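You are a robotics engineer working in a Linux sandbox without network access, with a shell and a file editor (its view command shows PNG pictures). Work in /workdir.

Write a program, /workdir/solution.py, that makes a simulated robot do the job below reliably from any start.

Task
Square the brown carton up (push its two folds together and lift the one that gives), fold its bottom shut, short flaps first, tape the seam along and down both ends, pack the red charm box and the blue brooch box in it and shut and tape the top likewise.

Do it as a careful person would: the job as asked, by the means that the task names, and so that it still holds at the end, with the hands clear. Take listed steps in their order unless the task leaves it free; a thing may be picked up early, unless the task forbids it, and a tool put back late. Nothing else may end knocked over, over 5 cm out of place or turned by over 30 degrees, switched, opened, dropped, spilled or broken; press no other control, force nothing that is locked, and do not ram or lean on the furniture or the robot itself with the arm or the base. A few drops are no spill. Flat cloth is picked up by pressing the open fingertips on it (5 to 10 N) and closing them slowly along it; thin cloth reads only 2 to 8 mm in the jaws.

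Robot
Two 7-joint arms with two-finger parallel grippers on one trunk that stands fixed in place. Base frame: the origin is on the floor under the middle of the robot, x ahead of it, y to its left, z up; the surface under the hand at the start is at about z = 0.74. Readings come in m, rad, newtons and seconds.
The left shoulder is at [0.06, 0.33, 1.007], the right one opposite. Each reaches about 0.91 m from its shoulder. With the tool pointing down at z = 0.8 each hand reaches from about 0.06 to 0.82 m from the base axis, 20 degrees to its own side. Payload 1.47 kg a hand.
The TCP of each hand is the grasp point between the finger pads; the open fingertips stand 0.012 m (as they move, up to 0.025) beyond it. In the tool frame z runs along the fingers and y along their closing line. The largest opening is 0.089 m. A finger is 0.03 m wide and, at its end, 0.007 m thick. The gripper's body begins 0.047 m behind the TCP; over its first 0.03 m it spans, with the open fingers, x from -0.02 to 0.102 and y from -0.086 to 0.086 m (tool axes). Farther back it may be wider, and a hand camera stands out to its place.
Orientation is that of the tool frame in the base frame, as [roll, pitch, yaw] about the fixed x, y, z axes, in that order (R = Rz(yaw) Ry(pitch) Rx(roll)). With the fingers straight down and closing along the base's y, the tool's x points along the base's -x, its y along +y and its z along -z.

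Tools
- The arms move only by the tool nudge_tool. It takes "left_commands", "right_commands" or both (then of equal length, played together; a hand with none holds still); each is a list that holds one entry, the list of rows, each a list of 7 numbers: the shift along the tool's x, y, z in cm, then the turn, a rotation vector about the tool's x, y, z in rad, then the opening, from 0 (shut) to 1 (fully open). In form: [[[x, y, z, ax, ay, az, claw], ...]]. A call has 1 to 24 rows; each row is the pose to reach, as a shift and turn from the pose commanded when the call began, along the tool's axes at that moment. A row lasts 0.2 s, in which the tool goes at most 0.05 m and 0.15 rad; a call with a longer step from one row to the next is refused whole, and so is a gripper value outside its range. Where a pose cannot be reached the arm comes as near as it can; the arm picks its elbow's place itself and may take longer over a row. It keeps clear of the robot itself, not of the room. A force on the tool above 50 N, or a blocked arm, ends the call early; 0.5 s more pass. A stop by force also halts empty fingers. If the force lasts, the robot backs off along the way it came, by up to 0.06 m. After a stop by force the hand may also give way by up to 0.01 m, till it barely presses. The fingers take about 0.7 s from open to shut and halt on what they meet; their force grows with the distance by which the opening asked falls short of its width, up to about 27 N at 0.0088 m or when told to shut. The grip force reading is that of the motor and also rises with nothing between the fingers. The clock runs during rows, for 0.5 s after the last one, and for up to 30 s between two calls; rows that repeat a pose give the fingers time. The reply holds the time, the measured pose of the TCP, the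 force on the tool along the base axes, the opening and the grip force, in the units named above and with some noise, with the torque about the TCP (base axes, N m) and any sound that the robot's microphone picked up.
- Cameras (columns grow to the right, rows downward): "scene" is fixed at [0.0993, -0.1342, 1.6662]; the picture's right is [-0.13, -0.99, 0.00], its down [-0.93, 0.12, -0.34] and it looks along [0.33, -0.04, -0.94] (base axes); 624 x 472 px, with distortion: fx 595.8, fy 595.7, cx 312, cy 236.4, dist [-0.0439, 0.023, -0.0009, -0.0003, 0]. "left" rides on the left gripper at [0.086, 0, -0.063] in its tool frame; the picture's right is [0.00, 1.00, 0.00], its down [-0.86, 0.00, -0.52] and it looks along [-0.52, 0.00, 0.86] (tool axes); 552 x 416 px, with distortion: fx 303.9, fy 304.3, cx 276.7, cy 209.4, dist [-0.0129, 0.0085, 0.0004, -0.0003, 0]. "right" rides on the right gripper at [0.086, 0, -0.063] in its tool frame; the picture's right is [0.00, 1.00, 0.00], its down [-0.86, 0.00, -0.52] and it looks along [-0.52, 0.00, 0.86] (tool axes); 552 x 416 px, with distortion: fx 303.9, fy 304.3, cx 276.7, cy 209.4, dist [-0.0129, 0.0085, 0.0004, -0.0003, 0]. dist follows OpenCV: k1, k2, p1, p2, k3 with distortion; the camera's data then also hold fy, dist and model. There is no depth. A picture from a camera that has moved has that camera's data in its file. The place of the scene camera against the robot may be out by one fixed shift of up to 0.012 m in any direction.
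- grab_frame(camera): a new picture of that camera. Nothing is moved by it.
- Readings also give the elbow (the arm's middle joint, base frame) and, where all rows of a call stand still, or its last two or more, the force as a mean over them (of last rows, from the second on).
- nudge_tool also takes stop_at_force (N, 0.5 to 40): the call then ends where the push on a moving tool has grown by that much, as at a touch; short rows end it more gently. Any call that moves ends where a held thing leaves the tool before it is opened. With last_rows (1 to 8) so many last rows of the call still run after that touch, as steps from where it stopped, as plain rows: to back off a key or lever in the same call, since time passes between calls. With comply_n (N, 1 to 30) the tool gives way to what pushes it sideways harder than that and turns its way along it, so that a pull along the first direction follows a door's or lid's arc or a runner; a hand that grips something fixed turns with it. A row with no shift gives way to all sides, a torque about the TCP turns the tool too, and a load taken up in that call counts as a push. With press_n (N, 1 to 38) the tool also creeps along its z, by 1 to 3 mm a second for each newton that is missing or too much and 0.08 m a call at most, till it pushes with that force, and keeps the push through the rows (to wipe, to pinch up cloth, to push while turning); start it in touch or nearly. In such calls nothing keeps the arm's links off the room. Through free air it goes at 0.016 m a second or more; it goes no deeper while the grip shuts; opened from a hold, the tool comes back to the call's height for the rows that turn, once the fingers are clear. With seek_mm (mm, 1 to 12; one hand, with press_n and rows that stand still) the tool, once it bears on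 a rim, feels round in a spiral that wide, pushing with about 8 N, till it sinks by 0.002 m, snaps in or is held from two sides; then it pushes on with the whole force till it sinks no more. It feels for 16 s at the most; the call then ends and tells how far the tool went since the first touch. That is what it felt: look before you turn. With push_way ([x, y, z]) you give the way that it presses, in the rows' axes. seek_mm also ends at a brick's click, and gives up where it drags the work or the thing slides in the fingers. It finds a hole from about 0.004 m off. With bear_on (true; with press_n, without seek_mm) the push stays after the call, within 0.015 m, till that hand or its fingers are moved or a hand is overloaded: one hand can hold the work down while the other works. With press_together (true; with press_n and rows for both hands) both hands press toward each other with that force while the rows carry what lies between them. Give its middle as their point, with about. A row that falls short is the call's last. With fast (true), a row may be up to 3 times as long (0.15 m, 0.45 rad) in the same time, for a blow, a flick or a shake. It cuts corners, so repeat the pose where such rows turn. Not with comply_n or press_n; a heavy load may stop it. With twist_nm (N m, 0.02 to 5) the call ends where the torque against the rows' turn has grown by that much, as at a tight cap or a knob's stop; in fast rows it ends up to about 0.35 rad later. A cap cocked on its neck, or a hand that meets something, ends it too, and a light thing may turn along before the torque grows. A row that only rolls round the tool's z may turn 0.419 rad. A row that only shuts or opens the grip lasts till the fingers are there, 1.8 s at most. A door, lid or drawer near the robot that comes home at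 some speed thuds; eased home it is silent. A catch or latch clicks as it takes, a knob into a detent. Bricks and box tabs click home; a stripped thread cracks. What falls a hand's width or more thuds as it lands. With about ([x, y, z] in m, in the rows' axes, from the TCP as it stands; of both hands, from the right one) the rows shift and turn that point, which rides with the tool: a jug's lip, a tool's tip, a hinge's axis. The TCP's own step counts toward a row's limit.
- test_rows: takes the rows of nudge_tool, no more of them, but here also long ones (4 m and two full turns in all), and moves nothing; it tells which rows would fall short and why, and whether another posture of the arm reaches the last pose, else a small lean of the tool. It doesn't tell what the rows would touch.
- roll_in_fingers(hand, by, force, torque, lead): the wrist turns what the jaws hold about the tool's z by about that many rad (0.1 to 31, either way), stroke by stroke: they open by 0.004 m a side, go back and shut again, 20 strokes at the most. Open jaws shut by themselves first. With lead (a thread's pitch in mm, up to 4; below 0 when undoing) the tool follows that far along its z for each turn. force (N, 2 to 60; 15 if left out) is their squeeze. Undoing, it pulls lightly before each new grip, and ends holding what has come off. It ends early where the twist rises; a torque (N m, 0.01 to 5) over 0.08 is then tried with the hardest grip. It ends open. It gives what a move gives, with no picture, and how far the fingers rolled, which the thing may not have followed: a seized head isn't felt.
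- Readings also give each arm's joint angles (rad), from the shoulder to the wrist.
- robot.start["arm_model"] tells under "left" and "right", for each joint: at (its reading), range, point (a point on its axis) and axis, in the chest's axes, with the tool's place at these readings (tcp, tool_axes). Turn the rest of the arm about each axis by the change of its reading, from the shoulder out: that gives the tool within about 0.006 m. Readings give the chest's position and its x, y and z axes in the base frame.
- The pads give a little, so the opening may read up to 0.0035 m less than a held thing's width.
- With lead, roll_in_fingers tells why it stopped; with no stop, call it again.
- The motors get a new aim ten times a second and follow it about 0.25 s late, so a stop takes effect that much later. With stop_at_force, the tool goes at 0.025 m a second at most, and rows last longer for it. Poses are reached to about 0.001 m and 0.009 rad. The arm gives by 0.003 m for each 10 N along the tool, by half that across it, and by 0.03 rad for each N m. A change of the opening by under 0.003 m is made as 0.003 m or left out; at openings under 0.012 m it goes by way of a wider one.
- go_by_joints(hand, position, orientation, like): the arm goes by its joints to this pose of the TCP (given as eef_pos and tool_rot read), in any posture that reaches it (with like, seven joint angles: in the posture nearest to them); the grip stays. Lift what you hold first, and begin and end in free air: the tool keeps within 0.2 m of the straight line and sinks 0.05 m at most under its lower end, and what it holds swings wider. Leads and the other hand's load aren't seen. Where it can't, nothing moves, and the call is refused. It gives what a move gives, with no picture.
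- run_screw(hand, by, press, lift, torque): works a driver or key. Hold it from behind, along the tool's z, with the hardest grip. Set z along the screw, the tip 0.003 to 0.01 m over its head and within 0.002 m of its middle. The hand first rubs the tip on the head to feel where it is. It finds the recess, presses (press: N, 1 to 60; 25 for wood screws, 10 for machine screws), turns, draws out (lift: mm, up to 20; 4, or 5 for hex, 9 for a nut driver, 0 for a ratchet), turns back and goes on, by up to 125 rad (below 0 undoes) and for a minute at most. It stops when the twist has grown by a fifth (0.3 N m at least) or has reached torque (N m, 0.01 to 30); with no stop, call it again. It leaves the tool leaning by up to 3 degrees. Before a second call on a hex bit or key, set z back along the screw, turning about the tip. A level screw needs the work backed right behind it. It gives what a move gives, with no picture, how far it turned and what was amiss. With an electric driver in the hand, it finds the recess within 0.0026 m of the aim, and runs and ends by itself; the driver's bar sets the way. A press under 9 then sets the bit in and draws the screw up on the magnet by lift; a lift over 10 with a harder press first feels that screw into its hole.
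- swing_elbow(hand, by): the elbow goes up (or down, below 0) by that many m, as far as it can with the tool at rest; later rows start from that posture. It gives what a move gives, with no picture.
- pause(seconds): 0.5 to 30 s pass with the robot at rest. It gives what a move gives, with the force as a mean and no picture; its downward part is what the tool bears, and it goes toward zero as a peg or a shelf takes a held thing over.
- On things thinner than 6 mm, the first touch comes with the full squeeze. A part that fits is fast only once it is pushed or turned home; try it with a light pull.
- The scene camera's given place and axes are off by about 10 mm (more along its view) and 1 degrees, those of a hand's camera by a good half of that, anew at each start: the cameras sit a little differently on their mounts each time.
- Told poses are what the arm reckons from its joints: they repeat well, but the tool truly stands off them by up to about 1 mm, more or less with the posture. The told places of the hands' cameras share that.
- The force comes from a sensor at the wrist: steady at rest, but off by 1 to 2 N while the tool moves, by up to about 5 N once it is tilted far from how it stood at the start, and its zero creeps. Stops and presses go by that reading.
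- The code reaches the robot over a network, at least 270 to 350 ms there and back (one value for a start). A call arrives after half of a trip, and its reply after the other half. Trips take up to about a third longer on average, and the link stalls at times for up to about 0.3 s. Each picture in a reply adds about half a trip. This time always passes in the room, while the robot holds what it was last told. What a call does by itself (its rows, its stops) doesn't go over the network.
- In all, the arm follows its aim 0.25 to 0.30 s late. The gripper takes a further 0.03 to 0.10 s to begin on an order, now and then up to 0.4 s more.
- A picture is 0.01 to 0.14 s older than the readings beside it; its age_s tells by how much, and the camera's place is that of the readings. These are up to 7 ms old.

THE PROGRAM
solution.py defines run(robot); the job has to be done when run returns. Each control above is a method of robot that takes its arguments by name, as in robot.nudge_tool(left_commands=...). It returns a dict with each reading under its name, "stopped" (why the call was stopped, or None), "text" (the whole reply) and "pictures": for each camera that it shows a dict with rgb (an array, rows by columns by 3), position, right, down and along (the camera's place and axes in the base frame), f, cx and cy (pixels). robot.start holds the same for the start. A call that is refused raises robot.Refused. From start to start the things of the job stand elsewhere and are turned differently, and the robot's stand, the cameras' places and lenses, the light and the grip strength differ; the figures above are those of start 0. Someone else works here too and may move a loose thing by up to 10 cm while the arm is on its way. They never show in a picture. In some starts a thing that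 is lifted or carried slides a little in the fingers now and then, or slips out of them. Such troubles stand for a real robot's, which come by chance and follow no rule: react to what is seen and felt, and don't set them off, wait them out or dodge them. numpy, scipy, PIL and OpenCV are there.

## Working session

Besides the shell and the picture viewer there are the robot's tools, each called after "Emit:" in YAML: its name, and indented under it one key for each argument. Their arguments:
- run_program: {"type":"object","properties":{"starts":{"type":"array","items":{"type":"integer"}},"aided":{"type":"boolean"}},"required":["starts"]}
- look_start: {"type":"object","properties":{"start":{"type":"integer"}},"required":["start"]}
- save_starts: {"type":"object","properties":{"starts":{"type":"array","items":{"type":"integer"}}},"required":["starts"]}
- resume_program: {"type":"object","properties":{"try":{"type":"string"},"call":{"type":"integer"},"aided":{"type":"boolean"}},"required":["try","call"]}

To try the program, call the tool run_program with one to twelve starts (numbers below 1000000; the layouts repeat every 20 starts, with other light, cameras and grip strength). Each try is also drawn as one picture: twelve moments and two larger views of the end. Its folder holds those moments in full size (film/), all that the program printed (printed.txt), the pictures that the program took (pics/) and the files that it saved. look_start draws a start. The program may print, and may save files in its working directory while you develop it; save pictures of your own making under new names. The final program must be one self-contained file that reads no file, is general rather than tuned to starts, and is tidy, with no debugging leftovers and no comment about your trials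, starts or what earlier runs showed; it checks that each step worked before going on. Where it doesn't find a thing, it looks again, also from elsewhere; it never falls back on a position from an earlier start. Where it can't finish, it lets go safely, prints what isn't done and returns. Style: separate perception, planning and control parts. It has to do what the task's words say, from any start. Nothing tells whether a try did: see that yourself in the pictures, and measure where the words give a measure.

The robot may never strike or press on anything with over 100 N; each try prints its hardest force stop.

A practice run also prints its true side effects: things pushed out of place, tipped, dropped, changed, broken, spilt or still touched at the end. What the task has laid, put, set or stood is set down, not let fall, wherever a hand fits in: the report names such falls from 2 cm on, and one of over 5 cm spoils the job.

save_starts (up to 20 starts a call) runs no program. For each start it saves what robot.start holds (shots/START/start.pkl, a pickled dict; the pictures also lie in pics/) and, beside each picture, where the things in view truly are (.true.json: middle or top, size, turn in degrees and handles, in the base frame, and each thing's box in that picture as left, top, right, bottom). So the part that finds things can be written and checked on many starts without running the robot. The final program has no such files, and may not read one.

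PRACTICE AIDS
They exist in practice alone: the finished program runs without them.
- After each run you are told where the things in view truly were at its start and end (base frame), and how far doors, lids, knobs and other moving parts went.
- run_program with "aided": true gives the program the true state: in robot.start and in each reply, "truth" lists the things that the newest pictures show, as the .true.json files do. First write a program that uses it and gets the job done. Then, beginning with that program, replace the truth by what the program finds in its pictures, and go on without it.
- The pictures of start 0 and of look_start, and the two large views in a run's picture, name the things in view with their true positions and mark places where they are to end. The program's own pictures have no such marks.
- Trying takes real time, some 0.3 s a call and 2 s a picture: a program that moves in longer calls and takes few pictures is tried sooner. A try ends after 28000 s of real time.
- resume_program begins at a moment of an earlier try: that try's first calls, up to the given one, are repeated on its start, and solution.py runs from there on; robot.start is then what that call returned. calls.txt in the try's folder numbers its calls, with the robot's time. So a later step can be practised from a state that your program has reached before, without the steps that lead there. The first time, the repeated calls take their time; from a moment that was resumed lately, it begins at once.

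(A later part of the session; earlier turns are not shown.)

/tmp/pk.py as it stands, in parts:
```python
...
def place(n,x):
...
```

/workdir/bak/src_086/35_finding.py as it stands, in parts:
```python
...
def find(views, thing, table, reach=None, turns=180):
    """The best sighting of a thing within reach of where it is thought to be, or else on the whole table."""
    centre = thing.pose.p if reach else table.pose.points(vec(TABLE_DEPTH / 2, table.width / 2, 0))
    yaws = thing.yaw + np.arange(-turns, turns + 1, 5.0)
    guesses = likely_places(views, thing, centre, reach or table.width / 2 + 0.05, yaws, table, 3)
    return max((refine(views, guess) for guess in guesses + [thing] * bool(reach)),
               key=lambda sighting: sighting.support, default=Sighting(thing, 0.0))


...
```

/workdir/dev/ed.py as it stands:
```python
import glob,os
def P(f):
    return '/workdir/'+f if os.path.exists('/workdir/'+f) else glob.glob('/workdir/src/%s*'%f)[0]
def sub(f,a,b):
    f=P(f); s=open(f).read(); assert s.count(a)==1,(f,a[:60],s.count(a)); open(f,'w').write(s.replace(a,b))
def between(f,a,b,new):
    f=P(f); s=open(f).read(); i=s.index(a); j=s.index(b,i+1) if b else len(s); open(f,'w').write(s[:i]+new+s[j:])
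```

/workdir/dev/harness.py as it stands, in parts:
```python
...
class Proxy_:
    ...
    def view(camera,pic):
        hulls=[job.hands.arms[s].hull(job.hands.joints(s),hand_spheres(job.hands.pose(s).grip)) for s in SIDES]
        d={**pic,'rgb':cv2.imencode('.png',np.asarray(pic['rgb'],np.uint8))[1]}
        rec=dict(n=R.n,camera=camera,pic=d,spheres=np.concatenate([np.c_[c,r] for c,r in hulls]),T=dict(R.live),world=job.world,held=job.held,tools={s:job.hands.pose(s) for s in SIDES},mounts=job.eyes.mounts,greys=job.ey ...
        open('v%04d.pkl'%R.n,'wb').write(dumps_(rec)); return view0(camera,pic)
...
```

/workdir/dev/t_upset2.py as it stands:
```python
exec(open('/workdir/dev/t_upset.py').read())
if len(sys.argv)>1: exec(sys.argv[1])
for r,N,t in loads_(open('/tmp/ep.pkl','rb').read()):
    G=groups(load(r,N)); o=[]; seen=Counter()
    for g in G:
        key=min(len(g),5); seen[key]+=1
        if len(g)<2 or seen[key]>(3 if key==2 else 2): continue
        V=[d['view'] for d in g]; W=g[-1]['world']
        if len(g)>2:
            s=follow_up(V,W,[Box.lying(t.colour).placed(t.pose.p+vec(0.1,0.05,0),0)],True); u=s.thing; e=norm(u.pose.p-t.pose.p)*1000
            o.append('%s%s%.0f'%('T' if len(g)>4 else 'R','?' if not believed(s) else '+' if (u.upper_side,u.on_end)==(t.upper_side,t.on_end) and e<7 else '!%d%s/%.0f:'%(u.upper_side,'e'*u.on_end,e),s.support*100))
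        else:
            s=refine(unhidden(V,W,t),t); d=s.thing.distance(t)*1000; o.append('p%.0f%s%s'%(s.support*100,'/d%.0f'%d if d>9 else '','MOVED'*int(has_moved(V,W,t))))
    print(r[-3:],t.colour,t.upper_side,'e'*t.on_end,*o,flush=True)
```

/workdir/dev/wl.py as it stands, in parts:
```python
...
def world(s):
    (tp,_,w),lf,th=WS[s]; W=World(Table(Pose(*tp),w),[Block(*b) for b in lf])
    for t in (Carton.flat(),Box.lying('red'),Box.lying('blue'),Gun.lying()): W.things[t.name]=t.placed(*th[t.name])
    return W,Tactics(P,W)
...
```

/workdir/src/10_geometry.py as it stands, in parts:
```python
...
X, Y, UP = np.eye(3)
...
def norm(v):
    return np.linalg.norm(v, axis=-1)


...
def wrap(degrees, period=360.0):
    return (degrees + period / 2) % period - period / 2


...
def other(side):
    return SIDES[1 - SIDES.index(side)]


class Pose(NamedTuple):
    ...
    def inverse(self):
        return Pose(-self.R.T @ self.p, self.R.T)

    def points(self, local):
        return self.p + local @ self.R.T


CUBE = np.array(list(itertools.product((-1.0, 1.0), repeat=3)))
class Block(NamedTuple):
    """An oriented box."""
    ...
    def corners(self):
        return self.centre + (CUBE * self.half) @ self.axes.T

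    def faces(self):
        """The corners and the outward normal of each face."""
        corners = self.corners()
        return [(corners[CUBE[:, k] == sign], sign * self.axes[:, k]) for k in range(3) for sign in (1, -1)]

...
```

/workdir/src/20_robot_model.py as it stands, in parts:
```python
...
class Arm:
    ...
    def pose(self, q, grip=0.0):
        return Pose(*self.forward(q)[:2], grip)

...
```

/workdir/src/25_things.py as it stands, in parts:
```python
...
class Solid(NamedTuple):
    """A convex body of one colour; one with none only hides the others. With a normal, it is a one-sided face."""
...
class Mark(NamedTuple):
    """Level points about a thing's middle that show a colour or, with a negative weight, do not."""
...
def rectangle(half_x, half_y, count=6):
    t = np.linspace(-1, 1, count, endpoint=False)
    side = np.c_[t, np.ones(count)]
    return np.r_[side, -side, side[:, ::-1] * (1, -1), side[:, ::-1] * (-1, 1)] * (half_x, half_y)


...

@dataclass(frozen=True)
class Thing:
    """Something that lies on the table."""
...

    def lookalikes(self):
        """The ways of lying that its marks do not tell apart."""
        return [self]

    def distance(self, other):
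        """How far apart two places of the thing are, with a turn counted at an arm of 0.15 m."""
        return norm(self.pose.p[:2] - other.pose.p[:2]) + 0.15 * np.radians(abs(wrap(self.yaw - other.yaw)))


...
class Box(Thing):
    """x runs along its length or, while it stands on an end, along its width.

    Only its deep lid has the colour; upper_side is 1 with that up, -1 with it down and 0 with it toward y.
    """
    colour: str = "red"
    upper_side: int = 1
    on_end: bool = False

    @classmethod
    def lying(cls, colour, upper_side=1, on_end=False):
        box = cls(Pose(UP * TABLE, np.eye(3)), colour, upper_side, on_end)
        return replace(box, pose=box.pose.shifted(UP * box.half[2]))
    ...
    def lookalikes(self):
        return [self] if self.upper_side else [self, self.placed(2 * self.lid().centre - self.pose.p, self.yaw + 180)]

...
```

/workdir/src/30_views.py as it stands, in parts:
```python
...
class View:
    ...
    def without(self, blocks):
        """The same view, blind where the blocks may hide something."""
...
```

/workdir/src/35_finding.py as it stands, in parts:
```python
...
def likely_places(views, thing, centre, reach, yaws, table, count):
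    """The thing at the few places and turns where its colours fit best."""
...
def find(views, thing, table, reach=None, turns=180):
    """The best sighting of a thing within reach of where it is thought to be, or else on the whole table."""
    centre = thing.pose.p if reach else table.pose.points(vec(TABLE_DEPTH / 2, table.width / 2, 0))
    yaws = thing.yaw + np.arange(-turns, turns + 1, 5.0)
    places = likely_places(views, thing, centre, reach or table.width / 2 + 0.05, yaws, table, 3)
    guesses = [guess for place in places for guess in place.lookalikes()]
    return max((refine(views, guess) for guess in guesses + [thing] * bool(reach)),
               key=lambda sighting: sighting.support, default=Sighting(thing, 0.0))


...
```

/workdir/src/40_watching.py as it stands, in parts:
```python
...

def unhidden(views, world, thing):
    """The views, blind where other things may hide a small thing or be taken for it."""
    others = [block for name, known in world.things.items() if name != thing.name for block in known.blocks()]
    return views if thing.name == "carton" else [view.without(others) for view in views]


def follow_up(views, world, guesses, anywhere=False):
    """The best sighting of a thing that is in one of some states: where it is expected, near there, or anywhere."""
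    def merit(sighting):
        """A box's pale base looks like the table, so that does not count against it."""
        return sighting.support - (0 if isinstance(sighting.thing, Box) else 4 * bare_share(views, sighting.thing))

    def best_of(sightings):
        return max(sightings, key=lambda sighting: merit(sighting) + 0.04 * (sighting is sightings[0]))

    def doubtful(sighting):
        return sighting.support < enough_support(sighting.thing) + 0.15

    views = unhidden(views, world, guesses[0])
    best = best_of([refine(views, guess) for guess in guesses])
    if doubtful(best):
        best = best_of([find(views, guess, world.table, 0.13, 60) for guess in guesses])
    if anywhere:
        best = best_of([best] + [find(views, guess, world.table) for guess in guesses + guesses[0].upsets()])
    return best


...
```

View /workdir/view/a.png

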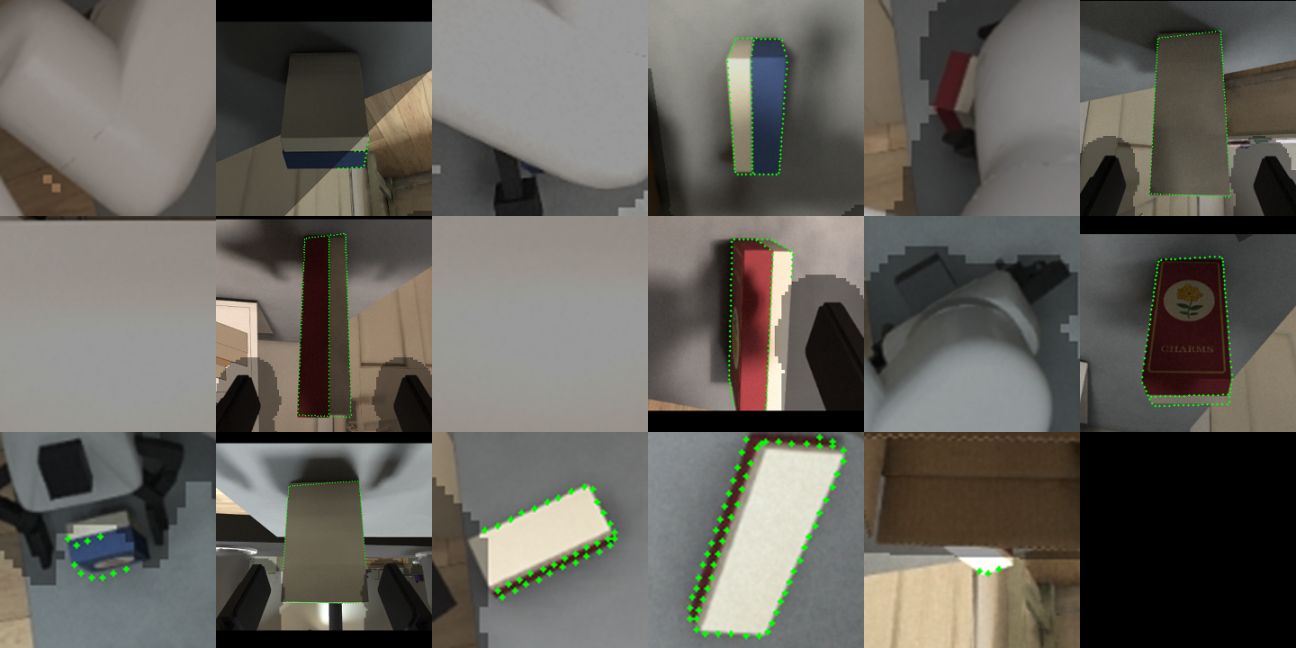

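```bash
cd /workdir && cat > /tmp/e.py <<'EOF'
exec(open('/workdir/dev/ed.py').read())
sub('25','''    def lookalikes(self):
        """The ways of lying that its marks do not tell apart."""
        return [self]

    def distance(self, other):
        """How far apart two places of the thing are, with a turn counted at an arm of 0.15 m."""
        return norm(self.pose.p[:2] - other.pose.p[:2]) + 0.15 * np.radians(abs(wrap(self.yaw - other.yaw)))
''','''    def distance(self, other, arm=0.15):
        """How far apart two places of the thing are, with a turn counted at an arm."""
        return norm(self.pose.p[:2] - other.pose.p[:2]) + arm * np.radians(abs(wrap(self.yaw - other.yaw)))
''')
sub('35','''    places = likely_places(views, thing, centre, reach or table.width / 2 + 0.05, yaws, table, 3)
    guesses = [guess for place in places for guess in place.lookalikes()]
''','''    guesses = likely_places(views, thing, centre, reach or table.width / 2 + 0.05, yaws, table, 3)
''')
sub('25','''    Only its deep lid has the colour; upper_side is 1 with that up, -1 with it down and 0 with it toward y.
''','''    Its deep lid has the colour, its base is cream. upper_side is 1 with the lid up, -1 down and 0 toward y.
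''')
between('25','''    def lookalikes(self):
        return [self] if''','@dataclass(frozen=True)\nclass Gun','''    def distance(self, other, arm=0.15):
        return super().distance(other, min(arm, 2 * self.half[0]))

    def blocks(self):
        return [Block(self.pose.p, self.pose.R, self.half)]

    def skin(self):
        return self.pose.points((CUBE[:, None] + CUBE).reshape(-1, 3) / 2 * self.half)

    def parts(self):
        """By colour, the lid and, unless it is underneath, the base."""
        lidward = self.half * (UP * self.upper_side if self.upper_side else Y)
        shifts = {self.colour: 0.4 * lidward, **({"cream": -0.6 * lidward} if self.upper_side < 1 else {})}
        return {colour: Block(self.pose.points(by), self.pose.R, self.half - abs(by)) for colour, by in shifts.items()}

    def solids(self):
        if self.upper_side > 0:
            return [Solid(self.parts()[self.colour].corners(), self.colour)]
        return [Solid(corners, colour, out) for colour, part in self.parts().items() for corners, out in part.faces()]

    def marks(self):
        marks = []
        for colour, (centre, _, half) in self.parts().items():
            middle, covered = self.pose.inverse().points(centre)[:2], self.upper_side < 0 and colour == self.colour
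            z, inset = (centre[2], 0.0) if covered else (centre[2] + half[2], 0.006)
            inner, outer = (0.4, -0.4) if colour == "cream" else (1.0 + covered, -0.5)
            marks += [Mark(colour, z, middle + rectangle(*half[:2] - inset), inner),
                      Mark(colour, z, middle + rectangle(*half[:2] + 0.012), outer)]
        return marks


''')
between('40','def unhidden(','def follow_up','''def distractions(world, thing):
    """Blocks round the other things, which may hide a small thing or be taken for it."""
    others = [known for name, known in world.things.items() if thing.name not in (name, "carton")]
    return [block for known in others for block in known.blocks()]


def unhidden(views, world, thing):
    """The views, blind where other things are in front of a thing."""
    def in_front(view, block):
        return block.distance(np.linspace(thing.skin(), view.pose.p, 60)).min() < 0.015

    return [view.without([block for block in distractions(world, thing) if in_front(view, block)]) for view in views]


''')
sub('40','''    views = unhidden(views, world, guesses[0])
''','''    views = [view.without(distractions(world, guesses[0])) for view in views]
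''')
EOF
python3 /tmp/e.py; grep -n "lid()" src/*.py; grep -n "def without" -A12 src/30_views.py; sed -i 's/^    G=groups(load(r,N)); o=\[\]; seen=Counter()/    G=groups(load(r,N)); o=[]; seen=Counter(); t=t.placed(t.pose.p,refine(unhidden([d["view"] for d in G[0]],G[0][-1]["world"],t),t).thing.yaw)/' dev/t_upset2.py; OMP_NUM_THREADS=1 python3 dev/t_upset2.py
```

```text
76:    def without(self, blocks):
77-        """The same view, blind where the blocks may hide something."""
78-        view = copy(self)
79-        view.clear = self.clear.copy()
80-        for block in blocks:
81-            corners = block._replace(half=block.half + 0.004).corners()
82-            points = np.concatenate([corners + (corner - corners) * t for corner in corners for t in (0, 0.25, 0.5)])
83-            points = points[(points - self.pose.p) @ self.pose.R[:, 2] > 0.005]
84-            if len(points) > 2:
85-                cv2.fillConvexPoly(view.clear, cv2.convexHull(np.int32(self.project(points))), 0.0)
86-        return view
87-
88-    @staticmethod
103 blue 0 e T+73
t44 red 0  T+74 p65 p100
t44 red 0  R+68 p73 p73
103 blue 0 e R+77 R+76 T+71 p76 p76 R+77 p63
142 blue 0 e R+78 T+83 p48 R+100 T+76 p47 p100
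144 red 0 e R+78 R+80 p63 p63 p53
144 blue 0 e R+75 p86 p77
144 blue 0  R+75 p92 p88
145 red 0 e R+79 p46 p34/d13
145 red -1  R+74 p55 R+75 p56 p55
146 red 0 e R+77 R+78 p38 p51 p42
147 red 0 e R+68 T+74 p79 p71
147 red 0  R+66 p58 R+76 p59 p51
149 red 0 e R+79 p45 p48
149 blue 0 e R+90 R+90 p49 p51 p37/d9
```

```bash
cd /workdir && ls && ls src && wc -l src/*.py && diff -r bak/src_086 src | head -700
```

```text
bak
dev
exp
pics
runs
shots
solution.py
src
start0
view
10_geometry.py
20_robot_model.py
25_things.py
30_views.py
35_finding.py
40_watching.py
50_motion_planning.py
55_skills.py
60_tactics.py
70_hands.py
75_mover.py
78_worker.py
79_taper.py
80_job.py
90_run.py
   165 src/10_geometry.py
   129 src/20_robot_model.py
   392 src/25_things.py
   174 src/30_views.py
   259 src/35_finding.py
    92 src/40_watching.py
   185 src/50_motion_planning.py
   293 src/55_skills.py
   311 src/60_tactics.py
   136 src/70_hands.py
    81 src/75_mover.py
   143 src/78_worker.py
    51 src/79_taper.py
   438 src/80_job.py
     2 src/90_run.py
  2851 total
diff -r bak/src_086/10_geometry.py src/10_geometry.py
155a156,160
>     def faces(self):
>         """The corners and the outward normal of each face."""
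>         corners = self.corners()
>         return [(corners[CUBE[:, k] == sign], sign * self.axes[:, k]) for k in range(3) for sign in (1, -1)]
> 
diff -r bak/src_086/25_things.py src/25_things.py
19c19
<     """A convex body of one colour; one with none only hides the others."""
---
>     """A convex body of one colour; one with none only hides the others. With a normal, it is a one-sided face."""
21a22,25
>     normal: np.ndarray = None
> 
>     def shows_to(self, eye):
>         return self.normal is None or self.normal @ unit(eye - self.vertices.mean(0)) > 0.08
69,71c73,75
<     def distance(self, other):
<         """How far apart two places of the thing are, with a turn counted at an arm of 0.15 m."""
<         return norm(self.pose.p[:2] - other.pose.p[:2]) + 0.15 * np.radians(abs(wrap(self.yaw - other.yaw)))
---
>     def distance(self, other, arm=0.15):
>         """How far apart two places of the thing are, with a turn counted at an arm."""
>         return norm(self.pose.p[:2] - other.pose.p[:2]) + arm * np.radians(abs(wrap(self.yaw - other.yaw)))
76c80,83
<     """x runs along its length. Only its deep lid has the colour; upper_side is 1 with that up, -1 down, else 0."""
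---
>     """x runs along its length or, while it stands on an end, along its width.
> 
>     Its deep lid has the colour, its base is cream. upper_side is 1 with the lid up, -1 down and 0 toward y.
>     """
78a86
>     on_end: bool = False
81,82c89,90
<     def lying(cls, colour, upper_side=1):
<         box = cls(Pose(UP * TABLE, np.eye(3)), colour, upper_side)
---
>     def lying(cls, colour, upper_side=1, on_end=False):
>         box = cls(Pose(UP * TABLE, np.eye(3)), colour, upper_side, on_end)
91c99
<         return BOX_SIZES[self.colour][[0, 1, 2] if self.upper_side else [0, 2, 1]] / 2
---
>         return BOX_SIZES[self.colour][[0, 1, 2] if self.upper_side else [1, 2, 0] if self.on_end else [0, 2, 1]] / 2
94c102,106
<         return [Box.lying(self.colour, side).placed(self.pose.p, self.yaw) for side in (1, -1, 0)]
---
>         rests = ((1, False), (-1, False), (0, False), (0, True))
>         return [Box.lying(self.colour, *rest).placed(self.pose.p, self.yaw) for rest in rests]
> 
>     def distance(self, other, arm=0.15):
>         return super().distance(other, min(arm, 2 * self.half[0]))
99,101c111,118
<     def lid(self):
<         less = 0.4 * self.half * (UP if self.upper_side else Y)
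<         return Block(self.pose.points(less * self.upper_side), self.pose.R, self.half - less)
---
>     def skin(self):
>         return self.pose.points((CUBE[:, None] + CUBE).reshape(-1, 3) / 2 * self.half)
> 
>     def parts(self):
>         """By colour, the lid and, unless it is underneath, the base."""
>         lidward = self.half * (UP * self.upper_side if self.upper_side else Y)
>         shifts = {self.colour: 0.4 * lidward, **({"cream": -0.6 * lidward} if self.upper_side < 1 else {})}
>         return {colour: Block(self.pose.points(by), self.pose.R, self.half - abs(by)) for colour, by in shifts.items()}
104,105c121,123
<         base = [Solid(block.corners()) for block in self.blocks() if self.upper_side < 0]
<         return [Solid(self.lid().corners(), self.colour), *base]
---
>         if self.upper_side > 0:
>             return [Solid(self.parts()[self.colour].corners(), self.colour)]
>         return [Solid(corners, colour, out) for colour, part in self.parts().items() for corners, out in part.faces()]
108,111c126,133
<         (_, _, z), _, half = self.lid()
<         z, inset, weight = (z, 0.0, 2.0) if self.upper_side < 0 else (z + half[2], 0.006, 1.0)
<         return [Mark(self.colour, z, rectangle(*half[:2] - inset), weight),
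<                 Mark(self.colour, z, rectangle(*half[:2] + 0.012), -0.5)]
---
>         marks = []
>         for colour, (centre, _, half) in self.parts().items():
>             middle, covered = self.pose.inverse().points(centre)[:2], self.upper_side < 0 and colour == self.colour
>             z, inset = (centre[2], 0.0) if covered else (centre[2] + half[2], 0.006)
>             inner, outer = (0.4, -0.4) if colour == "cream" else (1.0 + covered, -0.5)
>             marks += [Mark(colour, z, middle + rectangle(*half[:2] - inset), inner),
>                       Mark(colour, z, middle + rectangle(*half[:2] + 0.012), outer)]
>         return marks
diff -r bak/src_086/30_views.py src/30_views.py
8c8,9
<            "blue": (-120, 22, (0.14, 0.24, 3, 4))}
---
>            "blue": (-120, 22, (0.14, 0.24, 3, 4)), "cream": (62, 20, (0.04, 0.08, 0.24, 0.32))}
> OVEREXPOSED = 235
41a43,44
>             if colour == "cream":
>                 like = np.maximum(like, self.soft.min(2) > OVEREXPOSED)
diff -r bak/src_086/35_finding.py src/35_finding.py
5a6
> HIDDEN = 0.2
9c10
<     """support is the share of the thing's outline that the pictures bear out."""
---
>     """support is the share of the thing's outline that the pictures bear out, or HIDDEN if too little is in view."""
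103c104
<         if depths[own].min() < 0.02:
---
>         if depths[own].min() < 0.02 or not solid.shows_to(view.pose.p):
158c159
<             return x * doubts, 0.0
---
>             return x * doubts, HIDDEN
diff -r bak/src_086/40_watching.py src/40_watching.py
50a51,56
> def distractions(world, thing):
>     """Blocks round the other things, which may hide a small thing or be taken for it."""
>     others = [known for name, known in world.things.items() if thing.name not in (name, "carton")]
>     return [block for known in others for block in known.blocks()]
> 
> 
52,54c58,62
<     """The views, blind where other things may hide a small thing or be taken for it."""
<     others = [block for name, known in world.things.items() if name != thing.name for block in known.blocks()]
<     return views if thing.name == "carton" else [view.without(others) for view in views]
---
>     """The views, blind where other things are in front of a thing."""
>     def in_front(view, block):
>         return block.distance(np.linspace(thing.skin(), view.pose.p, 60)).min() < 0.015
> 
>     return [view.without([block for block in distractions(world, thing) if in_front(view, block)]) for view in views]
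69c77
<     views = unhidden(views, world, guesses[0])
---
>     views = [view.without(distractions(world, guesses[0])) for view in views]
82c90
<     return here.support < 0.2 or likelier.thing.distance(thing) > 0.018
---
>     return here.support < HIDDEN or likelier.thing.distance(thing) > 0.018
diff -r bak/src_086/55_skills.py src/55_skills.py
268a269,283
> def laying_down(box, there, camera, lean):
>     """Take a box that stands on an end by its top, and lay it on its base at another place and turn."""
>     grip = 2 * box.half[0] / JAW_SPAN
>     grasp = tip_at(vec(0, 0.002, box.half[2] - 0.022), frame(leaning(-Y, lean), Y * camera), grip)
> 
>     def hand(t, lift=0.0):
>         R = turn(X, 90 * t)
>         tipped = glide(box, there, t).carry(Pose(UP * (np.abs(R[2]) @ box.half + lift), R))
>         return tipped.carry(grasp).gripping(grip - 0.004 / JAW_SPAN)
> 
>     around, free = hand(0).gripping(1.0), hand(1).gripping(1.0)
>     return dict(hover=[around.shifted(UP * 0.08)], near=[around], carry=[hand(t, 0.01) for t in np.linspace(0, 1, 9)],
>                 down=[hand(1)], release=[free], leave=[free.shifted(UP * 0.08)])
> 
> 
diff -r bak/src_086/60_tactics.py src/60_tactics.py
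165a166,167
>         if box.on_end:
>             return None
167a170,183
>     def lay_down(self, box):
>         """Lay a box that stands on an end at the nearest place where it can then be taken."""
>         def lay(there):
>             goal = Box.lying(box.colour).placed(there.pose.p, there.yaw - 90)
>             clear = self.world.table.inset(goal.skin()).min() > 0.01 and self.world.room_around(goal) > 0.02
>             if not (clear and self.passes(self.slides(box, there)) and self.take_box(goal)):
>                 return None
>             return self.one_handed(box, lambda seen: partial(laying_down, seen, there),
>                                    list(itertools.product(BOTH_WAYS, (30, 45, 60))), goal, seeds=8)
> 
>         shifts = sorted(itertools.product(np.linspace(-0.1, 0.1, 5), repeat=2), key=norm)
>         places = (box.moved(*shift, by) for shift in shifts for by in (0, 60, -60, 120, -120))
>         return next((plan for plan in map(lay, places) if worst([plan]) < HARD), None)
> 
178,180c194
<             corners = there.blocks()[0].corners()
<             rim = (corners[:, None] + corners).reshape(-1, 3) / 2
<             return table.inset(corners).min() > 0.015 and self.world.room(rim, box.name) > 0.035
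---
>             return table.inset(there.skin()).min() > 0.015 and self.world.room(there.skin(), box.name) > 0.035
200,201c214,215
<         boxes, fold = self.world.boxes, self.fold_short(carton)
<         takes = [fold and self.given(carton).take_box(box) for box in boxes]
---
>         boxes, fold, then = self.world.boxes, self.fold_short(carton), self.given(carton)
>         takes = [fold and (then.lay_down(box) if box.on_end else then.take_box(box)) for box in boxes]
204c218,219
<         packs = [[self.pack(carton, box, *take.tracks, way) for box, take in zip(boxes, takes)] for way in ways]
---
>         packs = [[self.pack(carton, take.goal or box, *take.tracks, way) for box, take in zip(boxes, takes)]
>                  for way in ways]
diff -r bak/src_086/78_worker.py src/78_worker.py
66c66
<         self.hands.grip(side, 0.0)
---
>         self.hands.grip(side, path["carry"][0].grip)
diff -r bak/src_086/80_job.py src/80_job.py
136a137,142
>     def set_right(self, name, planning):
>         """Turn a thing that has fallen; how it then lies is to be seen anew."""
>         plan, paths = self.close_in(name, planning)
>         self.lost[name] = self.world.things[name] = plan.goal
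>         self.worker.carry(paths)
> 
248,250c254
<         plan, paths = self.close_in(Gun.name, lambda gun: self.tactics.right_gun(gun, self.homes.get(Gun.name, gun)))
<         self.lost[Gun.name] = self.world.things[Gun.name] = plan.goal
<         self.worker.carry(paths)
---
>         self.set_right(Gun.name, lambda gun: self.tactics.right_gun(gun, self.homes.get(Gun.name, gun)))
351a356,365
>     def ready_box(self, name):
>         """See to it that a box lies so that a hand can take it and bring it into the carton."""
>         for _ in range(3):
>             self.locate(name)
>             if worst(self.tactics.for_packing(self.carton, [self.berth_way])) > HARD:
>                 self.prepare_packing()
>             if not self.locate(name).on_end:
>                 return
>             self.set_right(name, self.tactics.lay_down)
> 
356,358c370
<                 self.locate(box.name)
<                 if worst(self.tactics.for_packing(self.carton, [self.berth_way])) > HARD:
<                     self.prepare_packing()
---
>                 self.ready_box(box.name)
```

```bash
cd /workdir && cp bak/solution_086.py solution.py
```

```text
(no output)
```

```bash
cd /workdir && sed -n 1,140p src/25_things.py && cat src/40_watching.py && cat dev/t_upset2.py && cat dev/ed.py && ls /tmp/ep.pkl
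```

```text
# ======================================================================================
# Models of the things
# ======================================================================================

TABLE = 0.74
BOARD = 0.0035
HALF_LENGTH, HALF_WIDTH = 0.105, 0.075
LONG_HINGE, SHORT_HINGE, FLAP = 0.0504, 0.0464, 0.0766
BOTTOM, TOP = -1, 1
FLAT_SKEW = 2.0
ROLLER, ROLL_CENTRE, ROLL_RADIUS, GUN_HALF_WIDTH = 0.012, vec(-0.105, 0.058, 0.0), 0.055, 0.029
HANDLE_LOW, HANDLE_HIGH = vec(-0.295, 0.022, -0.016), vec(-0.168, 0.044, 0.016)
BOX_SIZES = {"red": vec(0.120, 0.052, 0.030), "blue": vec(0.085, 0.055, 0.034)}
LEAFLET_SIZE = vec(0.195, 0.42, 0.265)
TABLE_DEPTH = 0.62


class Solid(NamedTuple):
    """A convex body of one colour; one with none only hides the others. With a normal, it is a one-sided face."""
    vertices: np.ndarray
    colour: str = ""
    normal: np.ndarray = None

    def shows_to(self, eye):
        return self.normal is None or self.normal @ unit(eye - self.vertices.mean(0)) > 0.08


class Mark(NamedTuple):
    """Level points about a thing's middle that show a colour or, with a negative weight, do not."""
    colour: str
    z: float
    points: np.ndarray
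    weight: float


def rectangle(half_x, half_y, count=6):
    t = np.linspace(-1, 1, count, endpoint=False)
    side = np.c_[t, np.ones(count)]
    return np.r_[side, -side, side[:, ::-1] * (1, -1), side[:, ::-1] * (-1, 1)] * (half_x, half_y)


def circle(centre, radius, count=24):
    angles = np.arange(count) * 360 / count
    return centre + radius * np.c_[cos(angles), sin(angles), np.zeros(count)]


@dataclass(frozen=True)
class Thing:
    """Something that lies on the table."""
    pose: Pose

    @property
    def yaw(self):
        return bearing(self.pose.R[:, 0])

    def moved(self, dx, dy, by):
        return replace(self, pose=Pose(self.pose.p + vec(dx, dy, 0), turn(UP, by) @ self.pose.R))

    def placed(self, spot, yaw):
        return self.moved(*(spot[:2] - self.pose.p[:2]), yaw - self.yaw)

    def varied(self, x):
        """The thing with the changes that a fit may make; doubts() gives their likely sizes."""
        return self.moved(*x[:3])

    def doubts(self):
        return vec(0.02, 0.02, 8.0)

    def upsets(self):
        """The other ways in which it may have come to rest after a fall or a knock."""
        return []

    def distance(self, other, arm=0.15):
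        """How far apart two places of the thing are, with a turn counted at an arm."""
        return norm(self.pose.p[:2] - other.pose.p[:2]) + arm * np.radians(abs(wrap(self.yaw - other.yaw)))


@dataclass(frozen=True)
class Box(Thing):
    """x runs along its length or, while it stands on an end, along its width.

    Its deep lid has the colour, its base is cream. upper_side is 1 with the lid up, -1 down and 0 toward y.
    """
    colour: str = "red"
    upper_side: int = 1
    on_end: bool = False

    @classmethod
    def lying(cls, colour, upper_side=1, on_end=False):
        box = cls(Pose(UP * TABLE, np.eye(3)), colour, upper_side, on_end)
        return replace(box, pose=box.pose.shifted(UP * box.half[2]))

    @property
    def name(self):
        return self.colour + " box"

    @property
    def half(self):
        return BOX_SIZES[self.colour][[0, 1, 2] if self.upper_side else [1, 2, 0] if self.on_end else [0, 2, 1]] / 2

    def upsets(self):
        rests = ((1, False), (-1, False), (0, False), (0, True))
        return [Box.lying(self.colour, *rest).placed(self.pose.p, self.yaw) for rest in rests]

    def distance(self, other, arm=0.15):
        return super().distance(other, min(arm, 2 * self.half[0]))

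    def blocks(self):
        return [Block(self.pose.p, self.pose.R, self.half)]

    def skin(self):
        return self.pose.points((CUBE[:, None] + CUBE).reshape(-1, 3) / 2 * self.half)

    def parts(self):
        """By colour, the lid and, unless it is underneath, the base."""
        lidward = self.half * (UP * self.upper_side if self.upper_side else Y)
        shifts = {self.colour: 0.4 * lidward, **({"cream": -0.6 * lidward} if self.upper_side < 1 else {})}
        return {colour: Block(self.pose.points(by), self.pose.R, self.half - abs(by)) for colour, by in shifts.items()}

    def solids(self):
        if self.upper_side > 0:
            return [Solid(self.parts()[self.colour].corners(), self.colour)]
        return [Solid(corners, colour, out) for colour, part in self.parts().items() for corners, out in part.faces()]

    def marks(self):
        marks = []
        for colour, (centre, _, half) in self.parts().items():
            middle, covered = self.pose.inverse().points(centre)[:2], self.upper_side < 0 and colour == self.colour
            z, inset = (centre[2], 0.0) if covered else (centre[2] + half[2], 0.006)
            inner, outer = (0.4, -0.4) if colour == "cream" else (1.0 + covered, -0.5)
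            marks += [Mark(colour, z, middle + rectangle(*half[:2] - inset), inner),
                      Mark(colour, z, middle + rectangle(*half[:2] + 0.012), outer)]
        return marks


@dataclass(frozen=True)
class Gun(Thing):
    """The origin is the middle of the roller; x points to the nose, y to the roll, z along the roller."""
    name = "tape gun"
    PLATE = ((0.006, -0.005), (0.006, 0.006), (-0.076, 0.074), (-0.18, 0.07), (-0.18, 0.012))
# ======================================================================================
# Perception: keeping track
# ======================================================================================


def enough_support(thing):
    upright_gun = isinstance(thing, Gun) and thing.upper_side > 0
    return 0.6 if isinstance(thing, Carton) else 0.55 if upright_gun else 0.4


def believed(sighting):
    return sighting.support >= enough_support(sighting.thing)


class Eyes:
    """Takes pictures and corrects them by what is known of each camera."""

    def __init__(self, hands):
        self.hands, self.mounts, self.greys = hands, {}, {}

    def calibrate(self, views):
        self.mounts = calibrate(views)
        for camera, mount in self.mounts.items():
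            self.greys[camera] = table_tint([view.correct(mount, (0, 0)) for view in views if view.camera == camera])
        for view in views:
            self.corrected(view)

    def corrected(self, view):
        return view.correct(self.mounts[view.camera], self.greys[view.camera])

    def look(self, *cameras):
        return [self.corrected(self.hands.picture(camera)) for camera in cameras or ("scene", *SIDES)]


def first_world(views):
    """The table and all that is on it, from pictures alone."""
    table = find_table(views)
    leaflet = table and find_leaflet(views, table)
    if not table:
        raise Setback("the table was not found")
    world = World(table, leaflet or [Block.between((0.34, 0, 0), (TABLE_DEPTH, table.width, TABLE + 0.28), table.pose)])
    for thing in (Carton.flat(), Box.lying("red"), Box.lying("blue"), Gun.lying()):
        sighting = find(views, thing, table)
        if not believed(sighting):
            raise Setback(f"the {thing.name} was not found")
        world.things[thing.name] = sighting.thing
    world.things["carton"] = right_way_round(views, world.things["carton"]).thing
    return world


def distractions(world, thing):
    """Blocks round the other things, which may hide a small thing or be taken for it."""
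    others = [known for name, known in world.things.items() if thing.name not in (name, "carton")]
    return [block for known in others for block in known.blocks()]


def unhidden(views, world, thing):
    """The views, blind where other things are in front of a thing."""
    def in_front(view, block):
        return block.distance(np.linspace(thing.skin(), view.pose.p, 60)).min() < 0.015

    return [view.without([block for block in distractions(world, thing) if in_front(view, block)]) for view in views]


def follow_up(views, world, guesses, anywhere=False):
    """The best sighting of a thing that is in one of some states: where it is expected, near there, or anywhere."""
    def merit(sighting):
        """A box's pale base looks like the table, so that does not count against it."""
        return sighting.support - (0 if isinstance(sighting.thing, Box) else 4 * bare_share(views, sighting.thing))

    def best_of(sightings):
        return max(sightings, key=lambda sighting: merit(sighting) + 0.04 * (sighting is sightings[0]))

    def doubtful(sighting):
        return sighting.support < enough_support(sighting.thing) + 0.15

    views = [view.without(distractions(world, guesses[0])) for view in views]
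    best = best_of([refine(views, guess) for guess in guesses])
    if doubtful(best):
        best = best_of([find(views, guess, world.table, 0.13, 60) for guess in guesses])
    if anywhere:
        best = best_of([best] + [find(views, guess, world.table) for guess in guesses + guesses[0].upsets()])
    return best


def has_moved(views, world, thing):
    """Whether a thing is not where it is expected, or else fits clearly better elsewhere."""
    here, best = refine(unhidden(views, world, thing), thing), follow_up(views, world, [thing])
    likelier = best if best.support > here.support + 0.15 else here
    return here.support < HIDDEN or likelier.thing.distance(thing) > 0.018


exec(open('/workdir/dev/t_upset.py').read())
if len(sys.argv)>1: exec(sys.argv[1])
for r,N,t in loads_(open('/tmp/ep.pkl','rb').read()):
    G=groups(load(r,N)); o=[]; seen=Counter(); t=t.placed(t.pose.p,refine(unhidden([d["view"] for d in G[0]],G[0][-1]["world"],t),t).thing.yaw)
    for g in G:
        key=min(len(g),5); seen[key]+=1
        if len(g)<2 or seen[key]>(3 if key==2 else 2): continue
        V=[d['view'] for d in g]; W=g[-1]['world']
        if len(g)>2:
            s=follow_up(V,W,[Box.lying(t.colour).placed(t.pose.p+vec(0.1,0.05,0),0)],True); u=s.thing; e=norm(u.pose.p-t.pose.p)*1000
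            o.append('%s%s%.0f'%('T' if len(g)>4 else 'R','?' if not believed(s) else '+' if (u.upper_side,u.on_end)==(t.upper_side,t.on_end) and e<7 else '!%d%s/%.0f:'%(u.upper_side,'e'*u.on_end,e),s.support*100))
        else:
            s=refine(unhidden(V,W,t),t); d=s.thing.distance(t)*1000; o.append('p%.0f%s%s'%(s.support*100,'/d%.0f'%d if d>9 else '','MOVED'*int(has_moved(V,W,t))))
    print(r[-3:],t.colour,t.upper_side,'e'*t.on_end,*o,flush=True)
import glob,os
def P(f):
    return '/workdir/'+f if os.path.exists('/workdir/'+f) else glob.glob('/workdir/src/%s*'%f)[0]
def sub(f,a,b):
    f=P(f); s=open(f).read(); assert s.count(a)==1,(f,a[:60],s.count(a)); open(f,'w').write(s.replace(a,b))
def between(f,a,b,new):
    f=P(f); s=open(f).read(); i=s.index(a); j=s.index(b,i+1) if b else len(s); open(f,'w').write(s[:i]+new+s[j:])
/tmp/ep.pkl
```

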